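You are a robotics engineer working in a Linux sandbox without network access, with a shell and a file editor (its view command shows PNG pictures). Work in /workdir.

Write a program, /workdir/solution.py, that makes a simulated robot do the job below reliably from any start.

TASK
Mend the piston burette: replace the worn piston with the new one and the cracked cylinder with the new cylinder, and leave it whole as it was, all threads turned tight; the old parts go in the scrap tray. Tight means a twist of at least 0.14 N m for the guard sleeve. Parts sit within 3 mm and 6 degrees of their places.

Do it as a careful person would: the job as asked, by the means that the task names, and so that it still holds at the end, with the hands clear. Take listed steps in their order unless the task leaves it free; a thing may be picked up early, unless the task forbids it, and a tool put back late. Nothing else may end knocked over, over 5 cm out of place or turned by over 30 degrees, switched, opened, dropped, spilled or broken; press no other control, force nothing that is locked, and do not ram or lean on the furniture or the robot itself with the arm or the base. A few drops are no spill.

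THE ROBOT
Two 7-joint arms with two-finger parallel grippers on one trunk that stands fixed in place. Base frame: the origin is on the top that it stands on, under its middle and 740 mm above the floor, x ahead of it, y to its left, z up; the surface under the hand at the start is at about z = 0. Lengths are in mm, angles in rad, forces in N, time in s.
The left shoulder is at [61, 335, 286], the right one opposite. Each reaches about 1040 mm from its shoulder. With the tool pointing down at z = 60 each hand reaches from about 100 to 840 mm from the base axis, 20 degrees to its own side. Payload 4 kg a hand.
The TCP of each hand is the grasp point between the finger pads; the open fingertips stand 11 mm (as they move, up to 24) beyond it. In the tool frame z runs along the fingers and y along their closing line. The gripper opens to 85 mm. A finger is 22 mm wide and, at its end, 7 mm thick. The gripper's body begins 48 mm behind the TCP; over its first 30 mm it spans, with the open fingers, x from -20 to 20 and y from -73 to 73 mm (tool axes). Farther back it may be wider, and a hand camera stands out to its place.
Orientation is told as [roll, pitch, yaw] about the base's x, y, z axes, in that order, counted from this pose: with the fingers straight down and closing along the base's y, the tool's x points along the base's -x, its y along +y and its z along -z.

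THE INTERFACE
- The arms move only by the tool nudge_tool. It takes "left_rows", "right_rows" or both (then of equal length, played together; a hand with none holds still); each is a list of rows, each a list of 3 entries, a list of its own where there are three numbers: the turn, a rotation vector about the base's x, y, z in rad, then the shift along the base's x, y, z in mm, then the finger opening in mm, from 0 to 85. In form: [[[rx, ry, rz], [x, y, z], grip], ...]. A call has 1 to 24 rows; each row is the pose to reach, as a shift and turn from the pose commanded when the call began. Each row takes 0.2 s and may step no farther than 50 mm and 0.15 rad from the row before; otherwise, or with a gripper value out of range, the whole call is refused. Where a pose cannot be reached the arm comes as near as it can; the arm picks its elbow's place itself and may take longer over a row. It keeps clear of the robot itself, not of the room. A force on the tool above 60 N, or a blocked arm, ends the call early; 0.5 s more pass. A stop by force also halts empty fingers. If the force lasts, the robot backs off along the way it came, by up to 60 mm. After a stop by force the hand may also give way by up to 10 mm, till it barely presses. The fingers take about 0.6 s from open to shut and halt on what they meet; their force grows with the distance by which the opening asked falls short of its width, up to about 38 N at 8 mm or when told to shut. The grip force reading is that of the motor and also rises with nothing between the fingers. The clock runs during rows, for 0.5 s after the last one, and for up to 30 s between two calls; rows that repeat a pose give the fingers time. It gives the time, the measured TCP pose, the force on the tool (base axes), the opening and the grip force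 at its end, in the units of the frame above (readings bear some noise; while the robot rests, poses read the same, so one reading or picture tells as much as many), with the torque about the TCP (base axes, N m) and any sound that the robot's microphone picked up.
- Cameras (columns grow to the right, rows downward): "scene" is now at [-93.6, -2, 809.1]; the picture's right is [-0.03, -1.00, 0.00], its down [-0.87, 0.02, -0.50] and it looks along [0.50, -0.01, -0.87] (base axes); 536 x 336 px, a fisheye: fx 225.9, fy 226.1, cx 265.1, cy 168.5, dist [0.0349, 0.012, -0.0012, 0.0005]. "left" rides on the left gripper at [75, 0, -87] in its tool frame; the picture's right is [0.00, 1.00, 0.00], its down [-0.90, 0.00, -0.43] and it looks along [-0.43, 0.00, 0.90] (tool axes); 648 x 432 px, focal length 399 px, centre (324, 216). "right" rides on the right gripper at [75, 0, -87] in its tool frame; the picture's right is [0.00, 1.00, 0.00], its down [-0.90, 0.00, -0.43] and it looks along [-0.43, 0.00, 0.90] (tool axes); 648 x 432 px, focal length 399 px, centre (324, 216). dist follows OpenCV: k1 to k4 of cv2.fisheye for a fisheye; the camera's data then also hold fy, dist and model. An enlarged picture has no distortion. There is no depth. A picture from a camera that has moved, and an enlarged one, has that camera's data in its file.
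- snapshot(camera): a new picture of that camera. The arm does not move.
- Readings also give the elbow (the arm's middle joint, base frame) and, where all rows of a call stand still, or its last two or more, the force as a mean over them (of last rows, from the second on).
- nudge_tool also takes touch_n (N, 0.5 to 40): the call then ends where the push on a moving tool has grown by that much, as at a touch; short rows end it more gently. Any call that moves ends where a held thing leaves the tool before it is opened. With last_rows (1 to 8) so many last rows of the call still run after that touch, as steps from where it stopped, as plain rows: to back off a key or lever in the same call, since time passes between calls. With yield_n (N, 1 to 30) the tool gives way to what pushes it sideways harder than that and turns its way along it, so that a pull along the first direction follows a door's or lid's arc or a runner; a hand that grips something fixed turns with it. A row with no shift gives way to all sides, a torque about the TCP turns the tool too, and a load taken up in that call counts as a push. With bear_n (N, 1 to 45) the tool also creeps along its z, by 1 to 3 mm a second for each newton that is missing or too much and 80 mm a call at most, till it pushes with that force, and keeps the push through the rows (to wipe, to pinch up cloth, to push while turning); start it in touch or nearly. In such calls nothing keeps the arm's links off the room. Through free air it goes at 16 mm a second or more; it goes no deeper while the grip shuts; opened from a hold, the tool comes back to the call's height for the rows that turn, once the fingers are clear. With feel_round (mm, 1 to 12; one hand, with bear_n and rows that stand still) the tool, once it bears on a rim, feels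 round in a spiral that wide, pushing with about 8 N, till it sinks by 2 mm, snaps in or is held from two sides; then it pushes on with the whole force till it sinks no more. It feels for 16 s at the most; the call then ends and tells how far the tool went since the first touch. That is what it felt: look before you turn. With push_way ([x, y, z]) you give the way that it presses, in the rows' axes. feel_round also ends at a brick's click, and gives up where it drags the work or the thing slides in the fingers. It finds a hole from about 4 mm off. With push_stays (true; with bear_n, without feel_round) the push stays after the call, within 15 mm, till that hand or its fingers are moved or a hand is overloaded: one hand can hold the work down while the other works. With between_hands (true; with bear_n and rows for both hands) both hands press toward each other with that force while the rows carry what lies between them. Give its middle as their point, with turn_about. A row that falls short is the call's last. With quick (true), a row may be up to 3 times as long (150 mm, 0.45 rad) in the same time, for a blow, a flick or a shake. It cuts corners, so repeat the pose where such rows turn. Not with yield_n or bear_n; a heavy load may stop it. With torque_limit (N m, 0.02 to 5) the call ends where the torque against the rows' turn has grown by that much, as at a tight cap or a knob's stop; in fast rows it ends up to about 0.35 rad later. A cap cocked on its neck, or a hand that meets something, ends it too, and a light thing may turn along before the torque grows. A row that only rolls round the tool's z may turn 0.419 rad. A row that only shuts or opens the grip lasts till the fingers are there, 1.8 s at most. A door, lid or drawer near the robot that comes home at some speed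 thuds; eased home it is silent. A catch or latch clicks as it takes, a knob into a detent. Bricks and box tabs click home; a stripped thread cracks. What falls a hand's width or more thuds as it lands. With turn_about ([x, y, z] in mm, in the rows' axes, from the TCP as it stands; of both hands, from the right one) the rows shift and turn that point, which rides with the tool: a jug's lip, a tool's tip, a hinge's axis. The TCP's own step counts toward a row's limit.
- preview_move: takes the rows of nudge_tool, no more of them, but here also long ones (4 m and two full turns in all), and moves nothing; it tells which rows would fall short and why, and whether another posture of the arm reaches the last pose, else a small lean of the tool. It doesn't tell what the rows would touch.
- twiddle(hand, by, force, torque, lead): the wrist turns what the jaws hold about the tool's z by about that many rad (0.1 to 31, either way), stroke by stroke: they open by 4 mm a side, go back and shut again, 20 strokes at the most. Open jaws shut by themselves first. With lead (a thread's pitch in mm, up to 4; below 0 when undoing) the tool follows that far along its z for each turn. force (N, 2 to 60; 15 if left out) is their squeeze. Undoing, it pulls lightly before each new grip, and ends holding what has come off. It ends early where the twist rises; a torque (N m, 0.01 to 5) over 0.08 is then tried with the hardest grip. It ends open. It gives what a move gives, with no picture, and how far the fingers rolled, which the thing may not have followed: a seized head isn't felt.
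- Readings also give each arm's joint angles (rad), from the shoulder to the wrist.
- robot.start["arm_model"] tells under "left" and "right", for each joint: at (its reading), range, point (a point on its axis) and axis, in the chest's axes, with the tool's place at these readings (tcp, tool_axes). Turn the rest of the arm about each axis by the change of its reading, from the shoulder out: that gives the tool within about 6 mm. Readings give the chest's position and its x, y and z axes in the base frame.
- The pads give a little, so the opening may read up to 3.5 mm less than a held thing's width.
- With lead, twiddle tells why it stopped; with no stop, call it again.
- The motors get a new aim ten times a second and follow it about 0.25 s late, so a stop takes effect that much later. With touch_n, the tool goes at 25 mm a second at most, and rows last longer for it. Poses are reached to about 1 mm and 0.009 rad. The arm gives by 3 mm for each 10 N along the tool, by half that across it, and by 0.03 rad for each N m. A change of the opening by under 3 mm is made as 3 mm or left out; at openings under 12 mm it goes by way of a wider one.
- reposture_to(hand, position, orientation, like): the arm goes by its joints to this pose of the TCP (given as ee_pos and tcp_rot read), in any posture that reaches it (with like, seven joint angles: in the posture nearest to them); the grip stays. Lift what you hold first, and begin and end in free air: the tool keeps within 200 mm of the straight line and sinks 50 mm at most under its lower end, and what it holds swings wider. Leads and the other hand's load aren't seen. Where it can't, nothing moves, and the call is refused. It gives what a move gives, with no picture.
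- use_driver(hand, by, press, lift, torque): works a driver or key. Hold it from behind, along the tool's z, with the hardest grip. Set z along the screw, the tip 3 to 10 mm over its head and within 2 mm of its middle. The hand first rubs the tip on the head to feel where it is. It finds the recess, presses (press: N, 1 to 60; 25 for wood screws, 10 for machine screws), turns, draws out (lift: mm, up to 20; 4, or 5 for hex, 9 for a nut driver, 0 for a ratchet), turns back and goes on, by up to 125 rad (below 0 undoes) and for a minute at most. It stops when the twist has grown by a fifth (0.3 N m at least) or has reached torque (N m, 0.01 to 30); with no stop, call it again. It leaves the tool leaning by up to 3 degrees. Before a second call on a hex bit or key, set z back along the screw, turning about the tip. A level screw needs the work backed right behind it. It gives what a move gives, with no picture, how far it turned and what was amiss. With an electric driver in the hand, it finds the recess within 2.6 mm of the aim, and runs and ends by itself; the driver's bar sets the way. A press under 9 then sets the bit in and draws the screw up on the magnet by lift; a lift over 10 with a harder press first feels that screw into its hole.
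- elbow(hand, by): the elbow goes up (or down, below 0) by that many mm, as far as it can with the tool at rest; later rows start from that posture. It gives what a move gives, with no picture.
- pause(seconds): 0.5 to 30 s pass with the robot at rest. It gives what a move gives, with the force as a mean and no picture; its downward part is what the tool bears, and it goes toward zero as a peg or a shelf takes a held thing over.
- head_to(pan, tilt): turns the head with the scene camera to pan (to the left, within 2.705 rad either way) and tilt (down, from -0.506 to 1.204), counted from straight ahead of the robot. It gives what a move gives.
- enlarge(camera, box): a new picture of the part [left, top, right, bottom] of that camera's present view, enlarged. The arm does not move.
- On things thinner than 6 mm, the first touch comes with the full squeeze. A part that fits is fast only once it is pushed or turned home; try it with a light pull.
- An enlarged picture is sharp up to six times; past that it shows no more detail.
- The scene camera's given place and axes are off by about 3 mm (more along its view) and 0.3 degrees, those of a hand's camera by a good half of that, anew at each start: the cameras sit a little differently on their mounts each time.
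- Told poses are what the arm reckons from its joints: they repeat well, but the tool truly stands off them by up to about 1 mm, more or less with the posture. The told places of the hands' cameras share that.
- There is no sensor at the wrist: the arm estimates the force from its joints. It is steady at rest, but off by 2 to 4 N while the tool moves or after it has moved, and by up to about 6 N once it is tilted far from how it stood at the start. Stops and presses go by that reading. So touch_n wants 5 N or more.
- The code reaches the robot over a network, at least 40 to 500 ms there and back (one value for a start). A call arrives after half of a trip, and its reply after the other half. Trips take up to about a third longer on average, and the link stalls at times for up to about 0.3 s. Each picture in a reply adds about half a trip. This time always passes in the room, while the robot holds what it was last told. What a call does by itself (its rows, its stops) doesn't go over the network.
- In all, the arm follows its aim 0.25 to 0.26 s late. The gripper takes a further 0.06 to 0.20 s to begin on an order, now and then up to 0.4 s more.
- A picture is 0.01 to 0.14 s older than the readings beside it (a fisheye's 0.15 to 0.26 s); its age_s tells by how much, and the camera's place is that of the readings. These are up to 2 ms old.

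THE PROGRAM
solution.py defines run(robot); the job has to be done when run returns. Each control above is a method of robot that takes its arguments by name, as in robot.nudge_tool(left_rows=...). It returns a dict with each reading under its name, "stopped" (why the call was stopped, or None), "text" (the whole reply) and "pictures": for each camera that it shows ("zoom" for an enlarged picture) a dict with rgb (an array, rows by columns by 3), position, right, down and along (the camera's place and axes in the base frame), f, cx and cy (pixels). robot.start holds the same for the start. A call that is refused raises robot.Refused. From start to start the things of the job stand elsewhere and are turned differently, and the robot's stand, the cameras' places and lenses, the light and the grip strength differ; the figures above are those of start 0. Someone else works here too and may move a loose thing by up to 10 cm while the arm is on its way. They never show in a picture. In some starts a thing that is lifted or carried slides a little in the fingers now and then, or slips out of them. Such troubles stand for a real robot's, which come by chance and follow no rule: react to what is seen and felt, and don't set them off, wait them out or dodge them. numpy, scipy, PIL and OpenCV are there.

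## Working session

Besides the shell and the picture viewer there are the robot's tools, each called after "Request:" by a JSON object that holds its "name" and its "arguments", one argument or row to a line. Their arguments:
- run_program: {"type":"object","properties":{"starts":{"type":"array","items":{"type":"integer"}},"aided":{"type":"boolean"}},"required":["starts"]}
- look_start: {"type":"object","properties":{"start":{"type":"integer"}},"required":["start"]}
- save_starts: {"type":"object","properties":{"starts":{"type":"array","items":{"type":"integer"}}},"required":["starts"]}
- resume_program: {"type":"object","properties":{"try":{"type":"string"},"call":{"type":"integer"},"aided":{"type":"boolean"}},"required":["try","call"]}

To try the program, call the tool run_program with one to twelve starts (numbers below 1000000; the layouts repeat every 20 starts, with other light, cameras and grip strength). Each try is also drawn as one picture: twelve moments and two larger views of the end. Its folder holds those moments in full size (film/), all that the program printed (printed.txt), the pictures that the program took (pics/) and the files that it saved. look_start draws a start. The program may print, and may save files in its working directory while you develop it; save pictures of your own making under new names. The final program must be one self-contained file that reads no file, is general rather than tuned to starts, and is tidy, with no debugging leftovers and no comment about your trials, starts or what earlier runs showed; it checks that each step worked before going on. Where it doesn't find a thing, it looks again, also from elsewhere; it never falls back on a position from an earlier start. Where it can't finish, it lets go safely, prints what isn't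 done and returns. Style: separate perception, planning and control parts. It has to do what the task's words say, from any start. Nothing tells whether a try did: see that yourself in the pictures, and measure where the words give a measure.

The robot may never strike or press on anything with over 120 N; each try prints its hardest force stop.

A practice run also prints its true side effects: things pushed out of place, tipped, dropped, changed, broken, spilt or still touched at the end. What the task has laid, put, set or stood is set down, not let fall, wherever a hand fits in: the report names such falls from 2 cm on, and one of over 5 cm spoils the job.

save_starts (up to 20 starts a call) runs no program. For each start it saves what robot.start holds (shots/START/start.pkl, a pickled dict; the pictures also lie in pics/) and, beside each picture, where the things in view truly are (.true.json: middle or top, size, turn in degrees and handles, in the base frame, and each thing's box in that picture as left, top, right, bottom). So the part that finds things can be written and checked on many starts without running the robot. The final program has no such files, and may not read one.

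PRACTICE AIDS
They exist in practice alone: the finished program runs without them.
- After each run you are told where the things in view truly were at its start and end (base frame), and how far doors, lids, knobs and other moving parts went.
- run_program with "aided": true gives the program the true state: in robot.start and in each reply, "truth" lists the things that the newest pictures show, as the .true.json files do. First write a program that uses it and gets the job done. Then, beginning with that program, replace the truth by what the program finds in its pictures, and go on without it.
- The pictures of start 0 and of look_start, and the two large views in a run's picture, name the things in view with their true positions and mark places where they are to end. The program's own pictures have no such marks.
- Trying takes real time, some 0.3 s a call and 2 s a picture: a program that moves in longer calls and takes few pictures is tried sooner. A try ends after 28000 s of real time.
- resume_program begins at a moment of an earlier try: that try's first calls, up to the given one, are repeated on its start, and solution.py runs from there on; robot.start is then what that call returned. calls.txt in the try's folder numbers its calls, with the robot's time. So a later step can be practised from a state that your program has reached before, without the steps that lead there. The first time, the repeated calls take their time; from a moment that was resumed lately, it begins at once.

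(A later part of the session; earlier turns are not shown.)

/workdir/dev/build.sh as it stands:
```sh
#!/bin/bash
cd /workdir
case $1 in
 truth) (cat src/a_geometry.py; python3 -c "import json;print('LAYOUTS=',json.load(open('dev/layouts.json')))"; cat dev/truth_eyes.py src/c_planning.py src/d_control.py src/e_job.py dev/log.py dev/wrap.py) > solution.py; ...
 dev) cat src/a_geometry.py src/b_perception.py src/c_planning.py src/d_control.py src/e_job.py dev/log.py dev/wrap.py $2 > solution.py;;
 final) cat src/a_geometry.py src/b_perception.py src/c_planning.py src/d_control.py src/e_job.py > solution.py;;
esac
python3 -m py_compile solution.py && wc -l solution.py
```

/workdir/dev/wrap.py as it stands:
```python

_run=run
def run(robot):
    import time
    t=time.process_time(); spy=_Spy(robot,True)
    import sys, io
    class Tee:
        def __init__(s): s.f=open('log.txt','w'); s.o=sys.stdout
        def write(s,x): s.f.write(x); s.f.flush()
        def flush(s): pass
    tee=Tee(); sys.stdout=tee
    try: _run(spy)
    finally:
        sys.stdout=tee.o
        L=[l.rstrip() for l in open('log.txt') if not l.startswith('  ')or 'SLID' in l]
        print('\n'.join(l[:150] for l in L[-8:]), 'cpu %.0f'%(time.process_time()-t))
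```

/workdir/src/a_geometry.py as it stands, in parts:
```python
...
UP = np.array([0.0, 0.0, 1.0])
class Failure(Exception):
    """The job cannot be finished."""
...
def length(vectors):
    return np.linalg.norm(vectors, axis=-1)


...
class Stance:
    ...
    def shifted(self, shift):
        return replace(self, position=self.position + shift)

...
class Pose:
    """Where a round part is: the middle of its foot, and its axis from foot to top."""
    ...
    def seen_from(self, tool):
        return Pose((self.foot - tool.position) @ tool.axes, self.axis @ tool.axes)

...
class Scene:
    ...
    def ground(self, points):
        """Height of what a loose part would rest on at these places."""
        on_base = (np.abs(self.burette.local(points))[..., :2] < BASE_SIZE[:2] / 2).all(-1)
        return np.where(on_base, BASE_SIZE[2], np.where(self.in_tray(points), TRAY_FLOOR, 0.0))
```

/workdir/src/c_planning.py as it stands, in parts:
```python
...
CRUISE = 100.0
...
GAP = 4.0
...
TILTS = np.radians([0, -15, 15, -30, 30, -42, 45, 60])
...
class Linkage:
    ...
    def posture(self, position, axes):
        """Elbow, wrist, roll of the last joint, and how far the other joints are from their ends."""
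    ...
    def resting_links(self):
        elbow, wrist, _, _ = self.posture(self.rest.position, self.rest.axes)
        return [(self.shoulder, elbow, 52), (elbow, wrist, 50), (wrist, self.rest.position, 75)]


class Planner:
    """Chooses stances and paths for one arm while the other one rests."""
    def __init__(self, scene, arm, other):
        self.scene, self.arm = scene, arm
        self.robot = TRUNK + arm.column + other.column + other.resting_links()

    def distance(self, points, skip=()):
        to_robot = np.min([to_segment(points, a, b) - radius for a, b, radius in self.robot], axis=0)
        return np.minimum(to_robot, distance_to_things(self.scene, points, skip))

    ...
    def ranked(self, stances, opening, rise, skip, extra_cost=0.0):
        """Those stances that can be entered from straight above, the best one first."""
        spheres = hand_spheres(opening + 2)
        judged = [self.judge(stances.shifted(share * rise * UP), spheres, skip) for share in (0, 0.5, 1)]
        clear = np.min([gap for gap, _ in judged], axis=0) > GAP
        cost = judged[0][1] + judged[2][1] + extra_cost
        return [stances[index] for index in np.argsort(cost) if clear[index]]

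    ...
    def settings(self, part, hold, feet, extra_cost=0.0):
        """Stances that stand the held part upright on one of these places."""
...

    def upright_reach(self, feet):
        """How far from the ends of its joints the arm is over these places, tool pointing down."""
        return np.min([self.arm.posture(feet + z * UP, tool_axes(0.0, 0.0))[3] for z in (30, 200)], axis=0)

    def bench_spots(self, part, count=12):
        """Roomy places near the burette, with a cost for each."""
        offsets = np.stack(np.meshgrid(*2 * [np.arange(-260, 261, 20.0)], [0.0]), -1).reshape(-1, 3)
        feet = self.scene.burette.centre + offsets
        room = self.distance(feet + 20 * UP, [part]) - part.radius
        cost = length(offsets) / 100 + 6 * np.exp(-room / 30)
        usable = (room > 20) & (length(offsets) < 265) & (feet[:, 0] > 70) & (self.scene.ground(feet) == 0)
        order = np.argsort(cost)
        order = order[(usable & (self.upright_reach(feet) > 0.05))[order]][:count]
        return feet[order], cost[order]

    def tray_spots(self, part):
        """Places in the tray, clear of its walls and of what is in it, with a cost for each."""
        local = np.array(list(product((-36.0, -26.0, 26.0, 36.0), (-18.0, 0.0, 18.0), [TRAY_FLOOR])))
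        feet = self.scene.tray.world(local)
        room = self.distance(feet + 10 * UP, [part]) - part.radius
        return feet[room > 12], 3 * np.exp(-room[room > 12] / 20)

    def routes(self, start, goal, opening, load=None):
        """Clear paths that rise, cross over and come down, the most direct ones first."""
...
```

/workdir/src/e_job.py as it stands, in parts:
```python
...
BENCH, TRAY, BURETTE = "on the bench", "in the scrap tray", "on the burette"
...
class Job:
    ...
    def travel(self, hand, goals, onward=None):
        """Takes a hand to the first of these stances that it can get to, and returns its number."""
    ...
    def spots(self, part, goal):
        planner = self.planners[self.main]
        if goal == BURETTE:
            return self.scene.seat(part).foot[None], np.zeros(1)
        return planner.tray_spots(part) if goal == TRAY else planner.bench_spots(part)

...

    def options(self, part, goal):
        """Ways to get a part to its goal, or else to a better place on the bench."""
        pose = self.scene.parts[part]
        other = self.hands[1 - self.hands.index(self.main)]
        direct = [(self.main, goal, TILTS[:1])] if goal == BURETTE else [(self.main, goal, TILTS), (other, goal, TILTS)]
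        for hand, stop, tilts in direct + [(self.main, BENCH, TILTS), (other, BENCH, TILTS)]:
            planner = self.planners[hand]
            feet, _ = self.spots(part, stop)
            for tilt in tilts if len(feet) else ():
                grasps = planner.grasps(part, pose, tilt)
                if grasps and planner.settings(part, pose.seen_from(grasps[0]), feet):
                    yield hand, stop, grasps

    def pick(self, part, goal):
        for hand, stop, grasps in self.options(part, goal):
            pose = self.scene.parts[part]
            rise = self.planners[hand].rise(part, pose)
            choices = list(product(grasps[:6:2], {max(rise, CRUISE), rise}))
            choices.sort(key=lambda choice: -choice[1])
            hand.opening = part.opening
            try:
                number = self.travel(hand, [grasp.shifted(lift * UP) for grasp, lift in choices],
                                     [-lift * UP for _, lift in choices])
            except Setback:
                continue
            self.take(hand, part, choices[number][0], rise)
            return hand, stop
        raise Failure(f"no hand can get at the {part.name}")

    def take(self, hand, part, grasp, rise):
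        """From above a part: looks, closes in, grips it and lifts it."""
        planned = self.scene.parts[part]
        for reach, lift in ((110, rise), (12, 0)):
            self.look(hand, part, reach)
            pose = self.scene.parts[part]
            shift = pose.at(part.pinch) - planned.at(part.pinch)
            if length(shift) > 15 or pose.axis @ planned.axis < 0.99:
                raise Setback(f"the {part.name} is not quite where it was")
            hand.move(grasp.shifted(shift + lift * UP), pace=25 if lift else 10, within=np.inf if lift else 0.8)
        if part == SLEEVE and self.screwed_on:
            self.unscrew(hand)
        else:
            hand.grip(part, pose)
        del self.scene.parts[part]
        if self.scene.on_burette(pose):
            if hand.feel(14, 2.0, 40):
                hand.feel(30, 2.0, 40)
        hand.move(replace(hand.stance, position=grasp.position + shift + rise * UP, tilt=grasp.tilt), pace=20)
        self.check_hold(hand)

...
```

Request:
{"name": "run_program", "arguments": {
  "starts": [21,22,23,24,25,26,27,28],
  "aided": true
}}

```text
start 21: the program ran to its end; ended at 635 s after 314 calls; force stops 0; side effects: none; picture: runs/023_start21/film.png
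truly, at the start (base frame, mm): new cylinder middle [282.0, 216.0, 35.0], turned -93.0 degrees; guard sleeve middle [308.0, 0.0, 92.0], turned -90.0 degrees; scrap top [318.0, -250.0, 4.0], turned -90.0 degrees; burette leaflet middle [570.0, 53.0, 133.0], turned -87.0 degrees; scrap tray middle [318.0, -250.0, 14.0], turned -90.0 degrees
truly, at the end (base frame, mm): valve head middle [309.0, 0.0, 125.0], turned -89.0 degrees; guard sleeve middle [308.0, 0.0, 92.0], turned 156.0 degrees; cracked cylinder middle [318.0, -224.0, 39.0], turned -100.0 degrees; scrap top [318.0, -250.0, 4.0], turned -90.0 degrees
   SLID new piston [ 0.8 -1.8  0.3] 0
   SLID new piston [-1.4 -0.8 -0.6] 0
   SLID valve head [ 0.5 -1.6 -0.2] 0
The burette is mended. cpu 4

start 22: the program ran to its end; ended at 466 s after 263 calls; force stops 0; side effects: none; picture: runs/023_start22/film.png
truly, at the start (base frame, mm): new cylinder middle [208.0, 219.0, 35.0], turned -1.0 degrees; guard sleeve middle [158.0, 50.0, 92.0], turned -90.0 degrees; scrap top [168.0, -200.0, 4.0], turned -90.0 degrees; burette leaflet middle [465.0, -87.0, 133.0], turned -71.0 degrees; scrap tray middle [168.0, -200.0, 14.0], turned -90.0 degrees
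truly, at the end (base frame, mm): valve head middle [158.0, 50.0, 125.0], turned -90.0 degrees; guard sleeve middle [158.0, 50.0, 92.0], turned 128.0 degrees; cracked cylinder middle [187.0, -173.0, 39.0], turned -110.0 degrees; scrap top [168.0, -200.0, 4.0], turned -90.0 degrees
The burette is mended. cpu 4

start 23: the program ran to its end; ended at 508 s after 272 calls; force stops 0; side effects: none; picture: runs/023_start23/film.png
truly, at the start (base frame, mm): new piston middle [191.0, 291.0, 13.0], turned -46.0 degrees; new cylinder middle [17.0, 160.0, 35.0], turned -56.0 degrees; guard sleeve middle [208.0, 100.0, 92.0], turned -90.0 degrees; scrap top [218.0, -150.0, 4.0], turned -90.0 degrees; burette leaflet middle [424.0, -15.0, 133.0], turned -96.0 degrees; scrap tray middle [218.0, -150.0, 14.0], turned -90.0 degrees
truly, at the end (base frame, mm): valve head middle [208.0, 100.0, 125.0], turned 10.0 degrees; guard sleeve middle [208.0, 100.0, 92.0], turned 151.0 degrees; cracked cylinder middle [236.0, -124.0, 39.0], turned -110.0 degrees; scrap top [218.0, -150.0, 4.0], turned -90.0 degrees
The burette is mended. cpu 4

start 24: the program ran to its end; ended at 407 s after 293 calls; force stops 0; side effects: none; picture: runs/023_start24/film.png
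truly, at the start (base frame, mm): new piston middle [243.0, 28.0, 13.0], turned -145.0 degrees; new cylinder middle [567.0, 61.0, 35.0], turned -18.0 degrees; guard sleeve middle [550.0, -42.0, 92.0], turned 0.0 degrees; scrap top [800.0, -32.0, 4.0], turned 0.0 degrees; burette leaflet middle [470.0, 262.0, 133.0], turned 2.0 degrees
truly, at the end (base frame, mm): new piston middle [243.0, 28.0, 13.0], turned -145.0 degrees; new cylinder middle [567.0, 61.0, 35.0], turned -18.0 degrees; guard sleeve middle [551.0, -201.0, 45.0], turned -128.0 degrees; worn piston middle [370.0, -122.0, 13.0], turned -10.0 degrees; scrap top [800.0, -32.0, 4.0], turned 0.0 degrees; burette leaflet middle [470.0, 262.0, 133.0], turned 2.0 degrees; scrap tray middle [800.0, -32.0, 14.0], turned 0.0 degrees
Trying again: no clear way for the right hand.
Trying again: no clear way for the right hand.
Trying again: no clear way for the right hand.
Trying again: no clear way for the right hand.
Trying again: no clear way for the right hand.
Trying again: no clear way for the right hand.
Trying again: no clear way for the right hand.
Stopped: the worn piston could not be brought to rest in the scrap tray. Not done: scrap the worn piston; fit the new piston; fit the new cylinder; pu cpu 19

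start 25: the program ran to its end; ended at 548 s after 649 calls; force stops 0; side effects: none; picture: runs/023_start25/film.png
truly, at the start (base frame, mm): new cylinder middle [304.0, 155.0, 35.0], turned -66.0 degrees; guard sleeve middle [208.0, 100.0, 92.0], turned -90.0 degrees; scrap top [218.0, -150.0, 4.0], turned -90.0 degrees; burette leaflet middle [462.0, 128.0, 133.0], turned -93.0 degrees; scrap tray middle [218.0, -150.0, 14.0], turned -90.0 degrees
truly, at the end (base frame, mm): new piston middle [108.0, 221.0, 13.0], turned -146.0 degrees; new cylinder middle [304.0, 155.0, 35.0], turned -66.0 degrees; valve head middle [88.0, 120.0, 18.0], turned -120.0 degrees; cracked cylinder middle [236.0, -114.0, 39.0], turned -90.0 degrees; scrap top [218.0, -150.0, 4.0], turned -90.0 degrees; burette leaflet middle [462.0, 128.0, 133.0], turned -93.0 degrees; scrap tray middle [218.0, -150.0, 14.0], turned -90.0 degrees
Stopped: the new piston could not be brought to rest on the burette. Not done: fit the new piston; fit the new cylinder; put the valve head back; put  cpu 15

start 26: the program ran to its end; ended at 490 s after 293 calls; force stops 0; side effects: none; picture: runs/023_start26/film.png
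truly, at the start (base frame, mm): new piston middle [114.0, 253.0, 13.0], turned 7.0 degrees; new cylinder middle [353.0, 92.0, 35.0], turned -57.0 degrees; guard sleeve middle [208.0, 100.0, 92.0], turned -90.0 degrees; scrap top [218.0, -150.0, 4.0], turned -90.0 degrees; burette leaflet middle [523.0, 44.0, 133.0], turned -98.0 degrees; scrap tray middle [218.0, -150.0, 14.0], turned -90.0 degrees
truly, at the end (base frame, mm): new cylinder middle [208.0, 101.0, 80.0], turned -36.0 degrees; valve head middle [208.0, 101.0, 125.0], turned -96.0 degrees; guard sleeve middle [208.0, 100.0, 92.0], turned 151.0 degrees; cracked cylinder middle [236.0, -123.0, 39.0], turned -120.0 degrees; scrap top [218.0, -150.0, 4.0], turned -90.0 degrees
   SLID cracked cylinder [-0.  -0.2  2.6] 1
The burette is mended. cpu 5

start 27: the program ran to its end; ended at 482 s after 253 calls; force stops 0; side effects: none; picture: runs/023_start27/film.png
truly, at the start (base frame, mm): new piston middle [338.0, 169.0, 13.0], turned 166.0 degrees; new cylinder middle [190.0, 290.0, 35.0], turned -118.0 degrees; guard sleeve middle [208.0, 0.0, 92.0], turned -90.0 degrees; scrap top [218.0, -250.0, 4.0], turned -90.0 degrees; burette leaflet middle [508.0, 76.0, 133.0], turned -92.0 degrees; scrap tray middle [218.0, -250.0, 14.0], turned -90.0 degrees
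truly, at the end (base frame, mm): new piston middle [208.0, 0.0, 74.0], turned 172.0 degrees; valve head middle [208.0, 0.0, 125.0], turned -100.0 degrees; guard sleeve middle [208.0, 0.0, 92.0], turned 155.0 degrees; cracked cylinder middle [236.0, -224.0, 39.0], turned -131.0 degrees; scrap top [218.0, -250.0, 4.0], turned -90.0 degrees
   SLID cracked cylinder [1.9 0.1 3.1] 1
   SLID new cylinder [-0.9  0.2  2.6] 1
The burette is mended. cpu 4

start 28: the program ran to its end; ended at 458 s after 256 calls; force stops 0; side effects: none; picture: runs/023_start28/film.png
truly, at the start (base frame, mm): new cylinder middle [179.0, 335.0, 35.0], turned -125.0 degrees; guard sleeve middle [258.0, 100.0, 92.0], turned -90.0 degrees; scrap top [268.0, -150.0, 4.0], turned -90.0 degrees; burette leaflet middle [528.0, 135.0, 133.0], turned -79.0 degrees; scrap tray middle [268.0, -150.0, 14.0], turned -90.0 degrees
truly, at the end (base frame, mm): valve head middle [258.0, 101.0, 125.0], turned -113.0 degrees; guard sleeve middle [258.0, 100.0, 92.0], turned 157.0 degrees; cracked cylinder middle [269.0, -123.0, 39.0], turned -110.0 degrees; scrap top [268.0, -150.0, 4.0], turned -90.0 degrees
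   SLID valve head [ 0.6 -0.   2.3] 0
The burette is mended. cpu 3
```

```bash
cd /workdir; cat > dev/lg.sh <<'E'
#!/bin/bash
sed -e 's/stopped in row/STOP/; s/the force on the tool changed.*//; s/ el\[.*\]//; s/nudge //' $1/log.txt | grep -v "enlarge" | cut -c1-${2:-210}
E
chmod +x dev/lg.sh; dev/lg.sh runs/023_start24 | grep -n "preview\|Trying" | head -20; dev/lg.sh runs/023_start24 130 | sed -n '92,112p'; echo; dev/lg.sh runs/023_start25 | grep  "preview\|Trying\|no truth" | cut -c8- | sort | uniq -c | sort -rn | head -12; dev/lg.sh runs/023_start25 | grep -v preview | tail -42 | head -24 | cut -c1-130; grep -c . runs/023_start21/log.txt; grep "Trying\|SLID" runs/023_start21/log.txt
```

```text
89:Trying again: no clear way for the right hand.
101:Trying again: no clear way for the right hand.
113:Trying again: no clear way for the right hand.
125:Trying again: no clear way for the right hand.
137:Trying again: no clear way for the right hand.
149:Trying again: no clear way for the right hand.
161:Trying again: no clear way for the right hand.
173:Trying again: no clear way for the right hand.
185:Trying again: no clear way for the right hand.
197:Trying again: no clear way for the right hand.
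  #127 r5  t232.6 [371.2, -116.9, 36.5] [-0.003, -0.522, -1.742] F[0.3, 0.1, 0.1] Mz0.09 w20.1 g40.8 j7 0.298
  #128 r12 {'touch_n': 8} t235.3 [371.2, -117.0, 28.7] [-0.003, -0.522, -1.742] F[1.1, 0.5, 1.0] Mz-0.01 w20.1 g41.1 j7 0.293 STOP
  #129 r2  t236.6 [371.2, -117.0, 28.6] [-0.003, -0.522, -1.742] F[1.2, 0.5, 0.7] Mz0.0 w36.0 g0.0 j7 0.293
  #130 r3  t237.8 [370.9, -117.3, 66.8] [0.007, -0.52, -1.745] F[2.0, -1.0, -0.1] Mz-0.23 w36.0 g0.0 j7 0.311
  #133 r3  t239.4 [370.9, -117.2, 128.7] [0.0, -0.525, -1.751] F[0.1, 0.6, 0.6] Mz0.03 w36.0 g0.0 j7 0.36
  #135 r4  t240.9 [370.7, -117.5, 66.2] [0.0, -0.529, -1.75] F[1.3, -1.3, 0.5] Mz-0.09 w36.0 g0.0 j7 0.309
  #137 r6  t242.7 [371.4, -117.0, 28.6] [0.0, -0.529, -1.75] F[0.6, -0.6, 0.0] Mz0.11 w36.0 g0.1 j7 0.281
  #138 r2  t244.7 [371.4, -117.2, 28.7] [0.002, -0.527, -1.747] F[0.4, -0.5, 1.1] Mz-0.02 w20.1 g40.9 j7 0.283
  #139 r3  t245.9 [370.5, -116.7, 66.9] [0.002, -0.522, -1.747] F[0.2, 0.2, -0.3] Mz-0.07 w20.1 g40.8 j7 0.307
Trying again: no clear way for the right hand.
  #141 r6  t248.8 [370.5, -117.0, 117.2] [0.004, -0.522, -1.747] F[-0.8, -1.0, 0.0] Mz-0.09 w20.1 g40.7 j7 0.346
  #143 r2  t249.9 [370.8, -116.6, 66.8] [0.003, -0.523, -1.747] F[-0.3, -1.1, 0.9] Mz-0.02 w20.1 g40.8 j7 0.305
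  #145 r5  t251.6 [370.6, -117.1, 36.8] [0.003, -0.523, -1.747] F[0.2, 0.1, 0.6] Mz0.04 w20.1 g40.3 j7 0.283
  #146 r13 {'touch_n': 8} t254.5 [370.8, -116.8, 28.6] [0.002, -0.527, -1.747] F[-1.2, -0.6, 1.0] Mz0.1 w20.1 g40.8 j7 0.278 STOP 
  #147 r2  t255.7 [370.8, -116.8, 28.5] [0.002, -0.527, -1.747] F[-0.9, -0.8, 0.3] Mz0.1 w36.0 g0.1 j7 0.278
  #148 r3  t256.8 [371.1, -117.5, 66.7] [0.002, -0.525, -1.747] F[0.1, -0.1, -0.2] Mz-0.13 w36.0 g0.1 j7 0.305
  #151 r3  t258.4 [370.9, -117.1, 128.7] [-0.005, -0.522, -1.741] F[0.0, -0.3, 0.6] Mz-0.15 w36.0 g0.0 j7 0.36
  #153 r4  t259.9 [370.4, -117.4, 66.0] [-0.005, -0.527, -1.742] F[1.3, -1.1, 0.9] Mz-0.05 w36.0 g0.0 j7 0.309
  #155 r6  t261.7 [371.0, -117.4, 28.6] [-0.005, -0.526, -1.742] F[0.4, -0.6, 1.1] Mz0.03 w36.0 g0.1 j7 0.283
  #156 r2  t263.6 [371.0, -117.4, 28.5] [-0.005, -0.526, -1.742] F[0.3, -0.6, 1.4] Mz0.03 w20.1 g40.9 j7 0.283
  #157 r3  t264.7 [371.1, -117.6, 67.0] [-0.005, -0.526, -1.744] F[0.4, -1.1, -0.1] Mz-0.11 w20.1 g40.5 j7 0.309

     18 preview right hand would fall short: row 2, 3, 4, 5, 6, 7, 8, 9, 10, 11 (row 2: the arm would meet the other arm; short by 0.0 mm and 0.07 rad; no clear posture reaches the last pose from here; it does w
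     18 preview right hand would fall short: row 2, 3, 4, 5, 6, 7 (row 2: the arm would meet the other arm; short by 0.0 mm and 0.07 rad; no clear posture reaches the last pose from here; it does with the tool t
     16 preview right hand would fall short: row 6, 7, 8, 9, 10, 11, 12, 13, 14 (row 6: the arm would meet the other arm; short by 0.0 mm and 0.157 rad; no clear posture reaches the last pose from here; it does 
     16 preview right hand would fall short: row 5, 6, 7, 8, 9, 10, 11, 12 (row 5: the arm would meet the other arm; short by 0.0 mm and 0.105 rad; no clear posture reaches the last pose from here; it does with 
     16 preview right hand would fall short: row 3, 4, 5, 6, 7, 8, 9, 10, 11, 12 (row 3: the arm would meet the other arm; short by 0.0 mm and 0.14 rad; no clear posture reaches the last pose from here; it does 
     16 preview right hand would fall short: row 3, 4, 5, 6, 7, 8 (row 3: the arm would meet the other arm; short by 0.0 mm and 0.14 rad; no clear posture reaches the last pose from here; it does with the tool t
     14 preview right hand would fall short: row 5, 6, 7, 8, 9, 10 (row 5: the arm would meet the other arm; short by 0.0 mm and 0.175 rad; no clear posture reaches the last pose from here; it does with the tool
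     14 preview right hand would fall short: row 4, 5, 6, 7, 8 (row 4: the arm would meet the other arm; short by 0.0 mm and 0.157 rad; no clear posture reaches the last pose from here; it does with the tool tur
     14 preview right hand would fall short: row 3, 4, 5, 6, 7 (row 3: the arm would meet the other arm; short by 0.0 mm and 0.07 rad; no clear posture reaches the last pose from here; it does with the tool turn
     12 preview right hand would fall short: row 2, 3, 4, 5, 6 (row 2: the arm would meet the other arm; short by 1.0 mm and 0.07 rad; no clear posture reaches the last pose from here; it does with the tool turn
     10 preview right hand would fall short: row 4, 5, 6, 7, 8, 9, 10, 11, 12, 13, 14 (row 4: the arm would meet the other arm; short by 0.0 mm and 0.14 rad; no clear posture reaches the last pose from here; it 
     10 preview right hand would fall short: row 4, 5, 6, 7, 8, 9, 10 (row 4: the arm would meet the other arm; short by 0.0 mm and 0.14 rad; no clear posture reaches the last pose from here; it does with the to
  #436 r3  t437.0 [110.5, 219.0, 68.1] [-0.001, -0.26, 2.794] F[0.1, 0.6, 0.1] Mz-0.09 w35.6 g0.1 j7 -2.384
  #475 r3  t447.6 [111.5, 218.8, 129.9] [0.005, -0.267, 2.791] F[0.2, -0.1, -0.2] Mz-0.07 w35.6 g0.0 j7 -2.356
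  #477 r4  t449.4 [111.6, 219.1, 67.0] [0.007, -0.267, 2.791] F[-0.5, 0.5, 1.4] Mz-0.02 w35.6 g0.1 j7 -2.377
  #479 r6  t451.7 [111.7, 219.2, 30.0] [0.002, -0.262, 2.792] F[-0.5, -0.5, -0.9] Mz-0.08 w35.6 g0.1 j7 -2.4
  #480 r2  t453.9 [111.6, 219.2, 29.9] [0.002, -0.262, 2.792] F[-0.5, -0.6, -0.8] Mz-0.08 w19.6 g36.9 j7 -2.4
  #481 r3  t455.4 [111.5, 218.6, 67.8] [0.002, -0.262, 2.792] F[0.1, 0.0, -0.4] Mz-0.2 w19.6 g36.8 j7 -2.379
  #484 r1  t457.0 [110.2, 218.7, 67.4] [0.002, -0.263, 2.792] F[0.0, 0.9, 0.0] Mz-0.15 w19.6 g36.2 j7 -2.388
  #486 r5  t459.1 [110.0, 219.1, 37.1] [0.002, -0.262, 2.792] F[0.8, 0.0, -0.8] Mz-0.06 w19.6 g37.0 j7 -2.393
  #487 r12 {'touch_n': 8} t462.1 [111.0, 219.0, 29.8] [0.002, -0.262, 2.792] F[1.1, 0.8, 1.1] Mz0.09 w19.6 g36.8 j7 -2.398 STOP 11
  #488 r2  t463.8 [111.1, 219.0, 29.7] [0.002, -0.262, 2.792] F[1.2, 1.1, 0.8] Mz0.09 w35.6 g0.1 j7 -2.398
  #489 r3  t465.1 [111.0, 219.0, 67.9] [0.0, -0.262, 2.792] F[0.2, 0.7, 1.3] Mz-0.17 w35.6 g0.0 j7 -2.379
  #528 r3  t475.4 [110.0, 219.4, 129.7] [-0.002, -0.262, 2.793] F[-0.1, 0.5, -0.6] Mz-0.13 w35.6 g0.0 j7 -2.361
  #530 r4  t477.2 [109.8, 219.2, 67.4] [0.0, -0.262, 2.793] F[0.5, 0.0, 0.2] Mz-0.1 w35.6 g0.1 j7 -2.388
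  #532 r6  t479.5 [110.0, 218.6, 29.5] [0.0, -0.262, 2.793] F[1.7, 0.2, -0.6] Mz-0.05 w35.6 g0.0 j7 -2.395
  #533 r2  t481.6 [110.2, 219.1, 29.5] [0.0, -0.262, 2.793] F[2.0, -0.9, 0.2] Mz-0.11 w19.6 g36.6 j7 -2.393
  #534 r3  t483.0 [110.9, 219.2, 67.9] [0.0, -0.262, 2.793] F[0.4, 0.3, -0.8] Mz-0.27 w19.6 g36.6 j7 -2.386
  #537 r1  t484.6 [110.8, 219.1, 67.5] [0.0, -0.262, 2.793] F[0.4, 0.3, -0.8] Mz-0.27 w19.6 g37.0 j7 -2.386
  #539 r5  t486.7 [109.2, 218.9, 37.1] [0.0, -0.262, 2.793] F[-0.6, -0.3, 3.7] Mz-0.09 w19.6 g37.1 j7 -2.393
  #540 r12 {'touch_n': 8} t490.0 [110.2, 219.3, 29.4] [0.0, -0.262, 2.793] F[1.8, 1.5, 1.1] Mz0.02 w19.6 g36.5 j7 -2.398 STOP 12 (
  #541 r2  t491.3 [110.1, 219.4, 29.4] [0.0, -0.262, 2.793] F[1.7, 1.7, 0.7] Mz0.02 w35.6 g0.1 j7 -2.398
  #542 r3  t492.7 [110.0, 219.8, 67.4] [-0.002, -0.262, 2.793] F[0.1, 0.2, 2.0] Mz-0.11 w35.6 g0.1 j7 -2.377
  #581 r3  t503.1 [110.1, 219.2, 130.0] [-0.002, -0.262, 2.793] F[1.1, 0.5, -0.6] Mz-0.11 w35.6 g0.1 j7 -2.358
  #583 r4  t504.9 [110.4, 219.1, 67.4] [0.002, -0.262, 2.793] F[-2.0, 0.3, 2.2] Mz-0.15 w35.6 g0.1 j7 -2.382
  #585 r6  t507.2 [109.7, 219.3, 29.7] [0.0, -0.262, 2.793] F[1.0, -0.5, 2.5] Mz-0.02 w35.6 g0.1 j7 -2.391
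292
   SLID new piston [ 0.8 -1.8  0.3] 0
   SLID new piston [-1.4 -0.8 -0.6] 0
   SLID valve head [ 0.5 -1.6 -0.2] 0
```

```bash
cd /workdir; python3 - <<'E'
p='src/c_planning.py'; s=open(p).read()
s=s.replace('''        return [(self.shoulder, elbow, 52), (elbow, wrist, 50), (wrist, self.rest.position, 75)]''',
'''        return [(self.shoulder - 20 * UP, self.shoulder + 40 * UP, 85), (self.shoulder, elbow, 70),
                (elbow, wrist, 60), (wrist, self.rest.position, 80)]''')
s=s.replace('''        clear = np.min([gap for gap, _ in judged], axis=0) > GAP
''','''        cruising = self.arm.posture(stances.position + (CRUISE + 10) * UP, stances.axes)[3] > 0
        clear = cruising & (np.min([gap for gap, _ in judged], axis=0) > GAP)
''')
old=s[s.index("    def bench_spots"):s.index("    def tray_spots")]
new='''    def bench_spots(self, part, count=10):
        """Roomy places near the burette where this arm can take a part upright, with their costs."""
        offsets = np.stack(np.meshgrid(*2 * [np.arange(-260, 261, 20.0)], [0.0]), -1).reshape(-1, 3)
        feet = self.scene.burette.centre + offsets
        room = self.distance(feet + 20 * UP) - part.radius
        overhead = np.min([self.distance(feet + z * UP) for z in (150, 250, 350)], axis=0)
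        cost = length(offsets) / 100 + 6 * np.exp(-room / 30) + 6 * np.exp(-(overhead - 50) / 30)
        usable = (room > 20) & (overhead > 70) & (length(offsets) < 265) & (feet[:, 0] > 70)
        usable &= (self.scene.ground(feet) == 0) & (self.upright_reach(feet) > 0.05)
        order = np.argsort(cost)
        order = order[usable[order]][:count]
        return feet[order], cost[order]

'''
s=s.replace(old,new)
open(p,'w').write(s)
p='src/e_job.py'; s=open(p).read()
old=s[s.index("    def options(self"):s.index("    def take(self")]
new='''    def options(self, part, goal):
        """Ways to get a part to its goal, or else to a better place on the bench."""
        pose = self.scene.parts[part]
        other = self.hands[1 - self.hands.index(self.main)]
        direct = [(self.main, goal, TILTS[:1])] if goal == BURETTE else [(self.main, goal, TILTS), (other, goal, TILTS)]
        for hand, stop, tilts in direct + [(self.main, BENCH, TILTS), (other, BENCH, TILTS)]:
            planner = self.planners[hand]
            feet, costs = self.spots(part, stop)
            for tilt in tilts if len(feet) else ():
                grasps = planner.grasps(part, pose, tilt)
                if grasps and planner.can_carry(part, pose, grasps[0], feet, costs):
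                    yield hand, stop, grasps

    def pick(self, part, goal):
        for hand, stop, grasps in self.options(part, goal):
            pose = self.scene.parts[part]
            rise = self.planners[hand].rise(part, pose)
            choices = [(grasp, lift) for lift in sorted({max(rise, CRUISE), rise})[::-1] for grasp in grasps[:6:3]]
            hand.opening = part.opening
            try:
                number = self.travel(hand, [grasp.shifted(lift * UP) for grasp, lift in choices],
                                     [-lift * UP for _, lift in choices])
            except Setback:
                continue
            self.take(hand, part, choices[number][0], rise)
            return hand, stop
        raise Failure(f"no hand can get at the {part.name}")

'''
s=s.replace(old,new)
open(p,'w').write(s)
p='src/c_planning.py'; s=open(p).read()
s=s.replace('''    def upright_reach(self''','''    def can_carry(self, part, pose, grasp, feet, costs):
        """Whether the part, taken that way, can be stood on one of these places."""
        hold, rest = pose.seen_from(grasp), replace(self.scene, parts=dict(self.scene.parts))
        del rest.parts[part]
        planner = Planner(rest, self.arm, self.other)
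        start, rise = grasp.shifted(self.rise(part, pose) * UP), self.rise(part, Pose(feet[0]))
        return any(next(planner.routes(start, setting.shifted(rise * UP), 2 * part.radius, (part, hold)), False)
                   for setting in planner.settings(part, hold, feet, costs)[:6:3])

    def upright_reach(self''')
s=s.replace("self.scene, self.arm = scene, arm\n","self.scene, self.arm, self.other = scene, arm, other\n")
open(p,'w').write(s)
E
dev/build.sh truth
```

```text
1045 solution.py
```

Request:
{"name": "run_program", "arguments": {
  "starts": [24,25,29,30,31,32,33,34,35,36,37,38],
  "aided": true
}}

```text
start 24: the program ran to its end; ended at 619 s after 431 calls; force stops 0; side effects: none; picture: runs/024_start24/film.png
truly, at the start (base frame, mm): new piston middle [243.0, 28.0, 13.0], turned -145.0 degrees; new cylinder middle [567.0, 61.0, 35.0], turned -18.0 degrees; guard sleeve middle [550.0, -42.0, 92.0], turned 0.0 degrees; scrap top [800.0, -32.0, 4.0], turned 0.0 degrees; burette leaflet middle [470.0, 262.0, 133.0], turned 2.0 degrees
truly, at the end (base frame, mm): new piston middle [550.0, -42.0, 74.0], turned -171.0 degrees; new cylinder middle [550.0, -42.0, 82.0], turned -57.0 degrees; valve head middle [370.0, 39.0, 18.0], turned 15.0 degrees; guard sleeve middle [571.0, -221.0, 45.0], turned -137.0 degrees; scrap top [800.0, -32.0, 4.0], turned 0.0 degrees; burette leaflet middle [470.0, 262.0, 133.0], turned 2.0 degrees; scrap tray middle [800.0, -32.0, 14.0], turned 0.0 degrees
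Trying again: the valve head does not go home.
Trying again: the valve head does not go home.
Trying again: the valve head does not go home.
Trying again: the valve head does not go home.
Trying again: the valve head does not go home.
Trying again: the valve head does not go home.
Trying again: the valve head does not go home.
Stopped: the valve head could not be brought to rest on the burette. Not done: put the valve head back; put the guard sleeve back; turn the guard slee cpu 8

start 25: the program ran to its end; ended at 525 s after 269 calls; force stops 0; side effects: none; picture: runs/024_start25/film.png
truly, at the start (base frame, mm): new cylinder middle [304.0, 155.0, 35.0], turned -66.0 degrees; guard sleeve middle [208.0, 100.0, 92.0], turned -90.0 degrees; scrap top [218.0, -150.0, 4.0], turned -90.0 degrees; burette leaflet middle [462.0, 128.0, 133.0], turned -93.0 degrees; scrap tray middle [218.0, -150.0, 14.0], turned -90.0 degrees
truly, at the end (base frame, mm): new cylinder middle [208.0, 101.0, 80.0], turned -26.0 degrees; valve head middle [208.0, 100.0, 125.0], turned -90.0 degrees; guard sleeve middle [208.0, 100.0, 92.0], turned 151.0 degrees; cracked cylinder middle [236.0, -124.0, 39.0], turned -120.0 degrees; scrap top [218.0, -150.0, 4.0], turned -90.0 degrees
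   SLID worn piston [ 0.4 -0.1  0.2] 2
   SLID worn piston [ 0.3 -0.1 -0.5] 2
The burette is mended. cpu 7

start 29: the program ran to its end; ended at 493 s after 252 calls; force stops 0; side effects: none; picture: runs/024_start29/film.png
truly, at the start (base frame, mm): new cylinder middle [269.0, 224.0, 35.0], turned -170.0 degrees; guard sleeve middle [258.0, 50.0, 92.0], turned -90.0 degrees; scrap top [268.0, -200.0, 4.0], turned -90.0 degrees; burette leaflet middle [462.0, 133.0, 133.0], turned -86.0 degrees; scrap tray middle [268.0, -200.0, 14.0], turned -90.0 degrees
truly, at the end (base frame, mm): valve head middle [258.0, 50.0, 125.0], turned -80.0 degrees; guard sleeve middle [258.0, 50.0, 92.0], turned 165.0 degrees; cracked cylinder middle [287.0, -173.0, 39.0], turned -140.0 degrees; scrap top [268.0, -200.0, 4.0], turned -90.0 degrees
The burette is mended. cpu 3

start 30: the program ran to its end; ended at 269 s after 140 calls; force stops 0; side effects: none; picture: runs/024_start30/film.png
truly, at the start (base frame, mm): new cylinder middle [29.0, 247.0, 35.0], turned -148.0 degrees; guard sleeve middle [158.0, 150.0, 92.0], turned -90.0 degrees; scrap top [168.0, -100.0, 4.0], turned -90.0 degrees; burette leaflet middle [446.0, 125.0, 133.0], turned -76.0 degrees; scrap tray middle [168.0, -100.0, 14.0], turned -90.0 degrees
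truly, at the end (base frame, mm): new piston middle [158.0, 150.0, 74.0], turned -12.0 degrees; new cylinder middle [29.0, 247.0, 35.0], turned -148.0 degrees; valve head middle [238.0, 310.0, 18.0], turned -100.0 degrees; guard sleeve middle [278.0, 50.0, 45.0], turned 135.0 degrees; cracked cylinder middle [168.0, -73.0, 39.0], turned -80.0 degrees; scrap top [168.0, -100.0, 4.0], turned -90.0 degrees; scrap tray middle [168.0, -100.0, 14.0], turned -90.0 degrees; burette leaflet middle [446.0, 125.0, 133.0], turned -76.0 degrees
Stopped: no hand can get at the new cylinder. Not done: fit the new cylinder; put the valve head back; put the guard sleeve back; turn the guard sleev cpu 7

start 31: the program ran to its end; ended at 550 s after 298 calls; force stops 0; side effects: none; picture: runs/024_start31/film.png
truly, at the start (base frame, mm): new piston middle [364.0, 244.0, 13.0], turned -164.0 degrees; new cylinder middle [205.0, 361.0, 35.0], turned -41.0 degrees; guard sleeve middle [208.0, 150.0, 92.0], turned -90.0 degrees; scrap top [218.0, -100.0, 4.0], turned -90.0 degrees; burette leaflet middle [544.0, 215.0, 133.0], turned -82.0 degrees; scrap tray middle [218.0, -100.0, 14.0], turned -90.0 degrees
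truly, at the end (base frame, mm): new piston middle [208.0, 150.0, 74.0], turned -169.0 degrees; valve head middle [209.0, 150.0, 125.0], turned -96.0 degrees; guard sleeve middle [208.0, 150.0, 92.0], turned 149.0 degrees; cracked cylinder middle [219.0, -74.0, 39.0], turned -100.0 degrees; scrap top [218.0, -100.0, 4.0], turned -90.0 degrees
Trying again: the valve head is not quite where it was.
   SLID valve head [ 0.6  1.4 -0.6] 0
The burette is mended. cpu 4

start 32: the program ran to its end; ended at 486 s after 254 calls; force stops 0; side effects: none; picture: runs/024_start32/film.png
truly, at the start (base frame, mm): new piston middle [386.0, 218.0, 13.0], turned -88.0 degrees; new cylinder middle [184.0, 208.0, 35.0], turned 137.0 degrees; guard sleeve middle [258.0, 50.0, 92.0], turned -90.0 degrees; scrap top [268.0, -200.0, 4.0], turned -90.0 degrees; burette leaflet middle [557.0, 57.0, 133.0], turned -79.0 degrees; scrap tray middle [268.0, -200.0, 14.0], turned -90.0 degrees
truly, at the end (base frame, mm): new piston middle [258.0, 51.0, 74.0], turned 149.0 degrees; valve head middle [258.0, 51.0, 125.0], turned -109.0 degrees; guard sleeve middle [258.0, 50.0, 92.0], turned 151.0 degrees; cracked cylinder middle [286.0, -174.0, 39.0], turned -130.0 degrees; scrap top [268.0, -200.0, 4.0], turned -90.0 degrees
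The burette is mended. cpu 3

start 33: the program ran to its end; ended at 29 s after 10 calls; force stops 0; side effects: none; picture: runs/024_start33/film.png
truly, at the start (base frame, mm): new piston middle [4.0, 403.0, 13.0], turned -37.0 degrees; new cylinder middle [246.0, 268.0, 35.0], turned 155.0 degrees; guard sleeve middle [158.0, 200.0, 92.0], turned -90.0 degrees; scrap top [168.0, -50.0, 4.0], turned -90.0 degrees; burette leaflet middle [448.0, 133.0, 133.0], turned -71.0 degrees; scrap tray middle [168.0, -50.0, 14.0], turned -90.0 degrees
truly, at the end (base frame, mm): new piston middle [4.0, 403.0, 13.0], turned -37.0 degrees; new cylinder middle [246.0, 268.0, 35.0], turned 155.0 degrees; valve head middle [158.0, 200.0, 125.0], turned -90.0 degrees; guard sleeve middle [158.0, 200.0, 92.0], turned -90.0 degrees; scrap top [168.0, -50.0, 4.0], turned -90.0 degrees; burette leaflet middle [448.0, 133.0, 133.0], turned -71.0 degrees; scrap tray middle [168.0, -50.0, 14.0], turned -90.0 degrees
Stopped: no clear way for the right hand. Not done: find the burette and its parts; take off the guard sleeve; take off the valve head; scrap the crac cpu 0

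start 34: the program ran to its end; ended at 633 s after 282 calls; force stops 0; side effects: none; picture: runs/024_start34/film.png
truly, at the start (base frame, mm): new piston middle [314.0, 71.0, 13.0], turned -9.0 degrees; new cylinder middle [226.0, 225.0, 35.0], turned -118.0 degrees; guard sleeve middle [208.0, 0.0, 92.0], turned -90.0 degrees; scrap top [218.0, -250.0, 4.0], turned -90.0 degrees; burette leaflet middle [498.0, -70.0, 133.0], turned -91.0 degrees; scrap tray middle [218.0, -250.0, 14.0], turned -90.0 degrees
truly, at the end (base frame, mm): new piston middle [208.0, 0.0, 74.0], turned -67.0 degrees; valve head middle [208.0, -1.0, 125.0], turned -83.0 degrees; guard sleeve middle [208.0, 0.0, 92.0], turned 168.0 degrees; cracked cylinder middle [218.0, -224.0, 39.0], turned -90.0 degrees; scrap top [218.0, -250.0, 4.0], turned -90.0 degrees
Trying again: the guard sleeve is not quite where it was.
The burette is mended. cpu 4

start 35: the program ran to its end; ended at 567 s after 270 calls; force stops 0; side effects: none; picture: runs/024_start35/film.png
truly, at the start (base frame, mm): new piston middle [367.0, 246.0, 13.0], turned -126.0 degrees; new cylinder middle [240.0, 11.0, 35.0], turned 85.0 degrees; valve head middle [308.0, 0.0, 125.0], turned -90.0 degrees; guard sleeve middle [308.0, 0.0, 92.0], turned -90.0 degrees; scrap top [318.0, -250.0, 4.0], turned -90.0 degrees; burette leaflet middle [590.0, -18.0, 133.0], turned -82.0 degrees; scrap tray middle [318.0, -250.0, 14.0], turned -90.0 degrees
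truly, at the end (base frame, mm): new piston middle [308.0, 0.0, 74.0], turned 164.0 degrees; valve head middle [308.0, 0.0, 125.0], turned -90.0 degrees; guard sleeve middle [308.0, 0.0, 92.0], turned 156.0 degrees; cracked cylinder middle [318.0, -224.0, 39.0], turned -109.0 degrees; scrap top [318.0, -250.0, 4.0], turned -90.0 degrees
   SLID cracked cylinder [0.  0.2 1.6] 0
The burette is mended. cpu 4

start 36: the program ran to its end; ended at 479 s after 256 calls; force stops 0; side effects: none; picture: runs/024_start36/film.png
truly, at the start (base frame, mm): new cylinder middle [333.0, 212.0, 35.0], turned 71.0 degrees; valve head middle [308.0, 0.0, 125.0], turned -90.0 degrees; guard sleeve middle [308.0, 0.0, 92.0], turned -90.0 degrees; scrap top [318.0, -250.0, 4.0], turned -90.0 degrees; burette leaflet middle [549.0, 1.0, 133.0], turned -84.0 degrees; scrap tray middle [318.0, -250.0, 14.0], turned -90.0 degrees
truly, at the end (base frame, mm): new cylinder middle [309.0, 1.0, 80.0], turned 71.0 degrees; valve head middle [309.0, 1.0, 125.0], turned -123.0 degrees; guard sleeve middle [308.0, 0.0, 92.0], turned 146.0 degrees; cracked cylinder middle [337.0, -224.0, 39.0], turned -150.0 degrees; scrap top [318.0, -250.0, 4.0], turned -90.0 degrees
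   SLID guard sleeve [0.9 0.4 5.4] 0
The burette is mended. cpu 4

start 37: the program ran to its end; ended at 388 s after 226 calls; force stops 0; side effects: none; picture: runs/024_start37/film.png
truly, at the start (base frame, mm): new cylinder middle [245.0, 404.0, 35.0], turned -52.0 degrees; guard sleeve middle [208.0, 150.0, 92.0], turned -90.0 degrees; scrap top [218.0, -100.0, 4.0], turned -90.0 degrees; burette leaflet middle [466.0, 272.0, 133.0], turned -74.0 degrees; scrap tray middle [218.0, -100.0, 14.0], turned -90.0 degrees
truly, at the end (base frame, mm): new piston middle [208.0, 150.0, 74.0], turned -119.0 degrees; new cylinder middle [208.0, 150.0, 83.0], turned 68.0 degrees; valve head middle [307.0, 167.0, 15.0], turned 174.0 degrees; guard sleeve middle [328.0, 50.0, 45.0], turned 130.0 degrees; cracked cylinder middle [218.0, -73.0, 39.0], turned -100.0 degrees; scrap top [218.0, -100.0, 4.0], turned -90.0 degrees; burette leaflet middle [466.0, 272.0, 133.0], turned -74.0 degrees; scrap tray middle [218.0, -100.0, 14.0], turned -90.0 degrees
   SLID new cylinder [0.8 1.2 4.3] 1
   SLID new cylinder [-0.7  1.5  0. ] 0
Trying again: the valve head does not go home.
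Stopped: the valve head has left the fingers. Not done: put the valve head back; put the guard sleeve back; turn the guard sleeve tight; take the hand cpu 5

start 38: the program ran to its end; ended at 530 s after 284 calls; force stops 0; side effects: none; picture: runs/024_start38/film.png
truly, at the start (base frame, mm): new piston middle [316.0, -62.0, 13.0], turned -9.0 degrees; new cylinder middle [243.0, 266.0, 35.0], turned -2.0 degrees; guard sleeve middle [208.0, 0.0, 92.0], turned -90.0 degrees; scrap top [218.0, -250.0, 4.0], turned -90.0 degrees; burette leaflet middle [546.0, -47.0, 133.0], turned -79.0 degrees; scrap tray middle [218.0, -250.0, 14.0], turned -90.0 degrees
truly, at the end (base frame, mm): valve head middle [208.0, -1.0, 125.0], turned -90.0 degrees; guard sleeve middle [208.0, 0.0, 92.0], turned 159.0 degrees; cracked cylinder middle [218.0, -225.0, 39.0], turned -90.0 degrees; scrap top [218.0, -250.0, 4.0], turned -90.0 degrees
Trying again: the guard sleeve is not quite where it was.
The burette is mended. cpu 4
```

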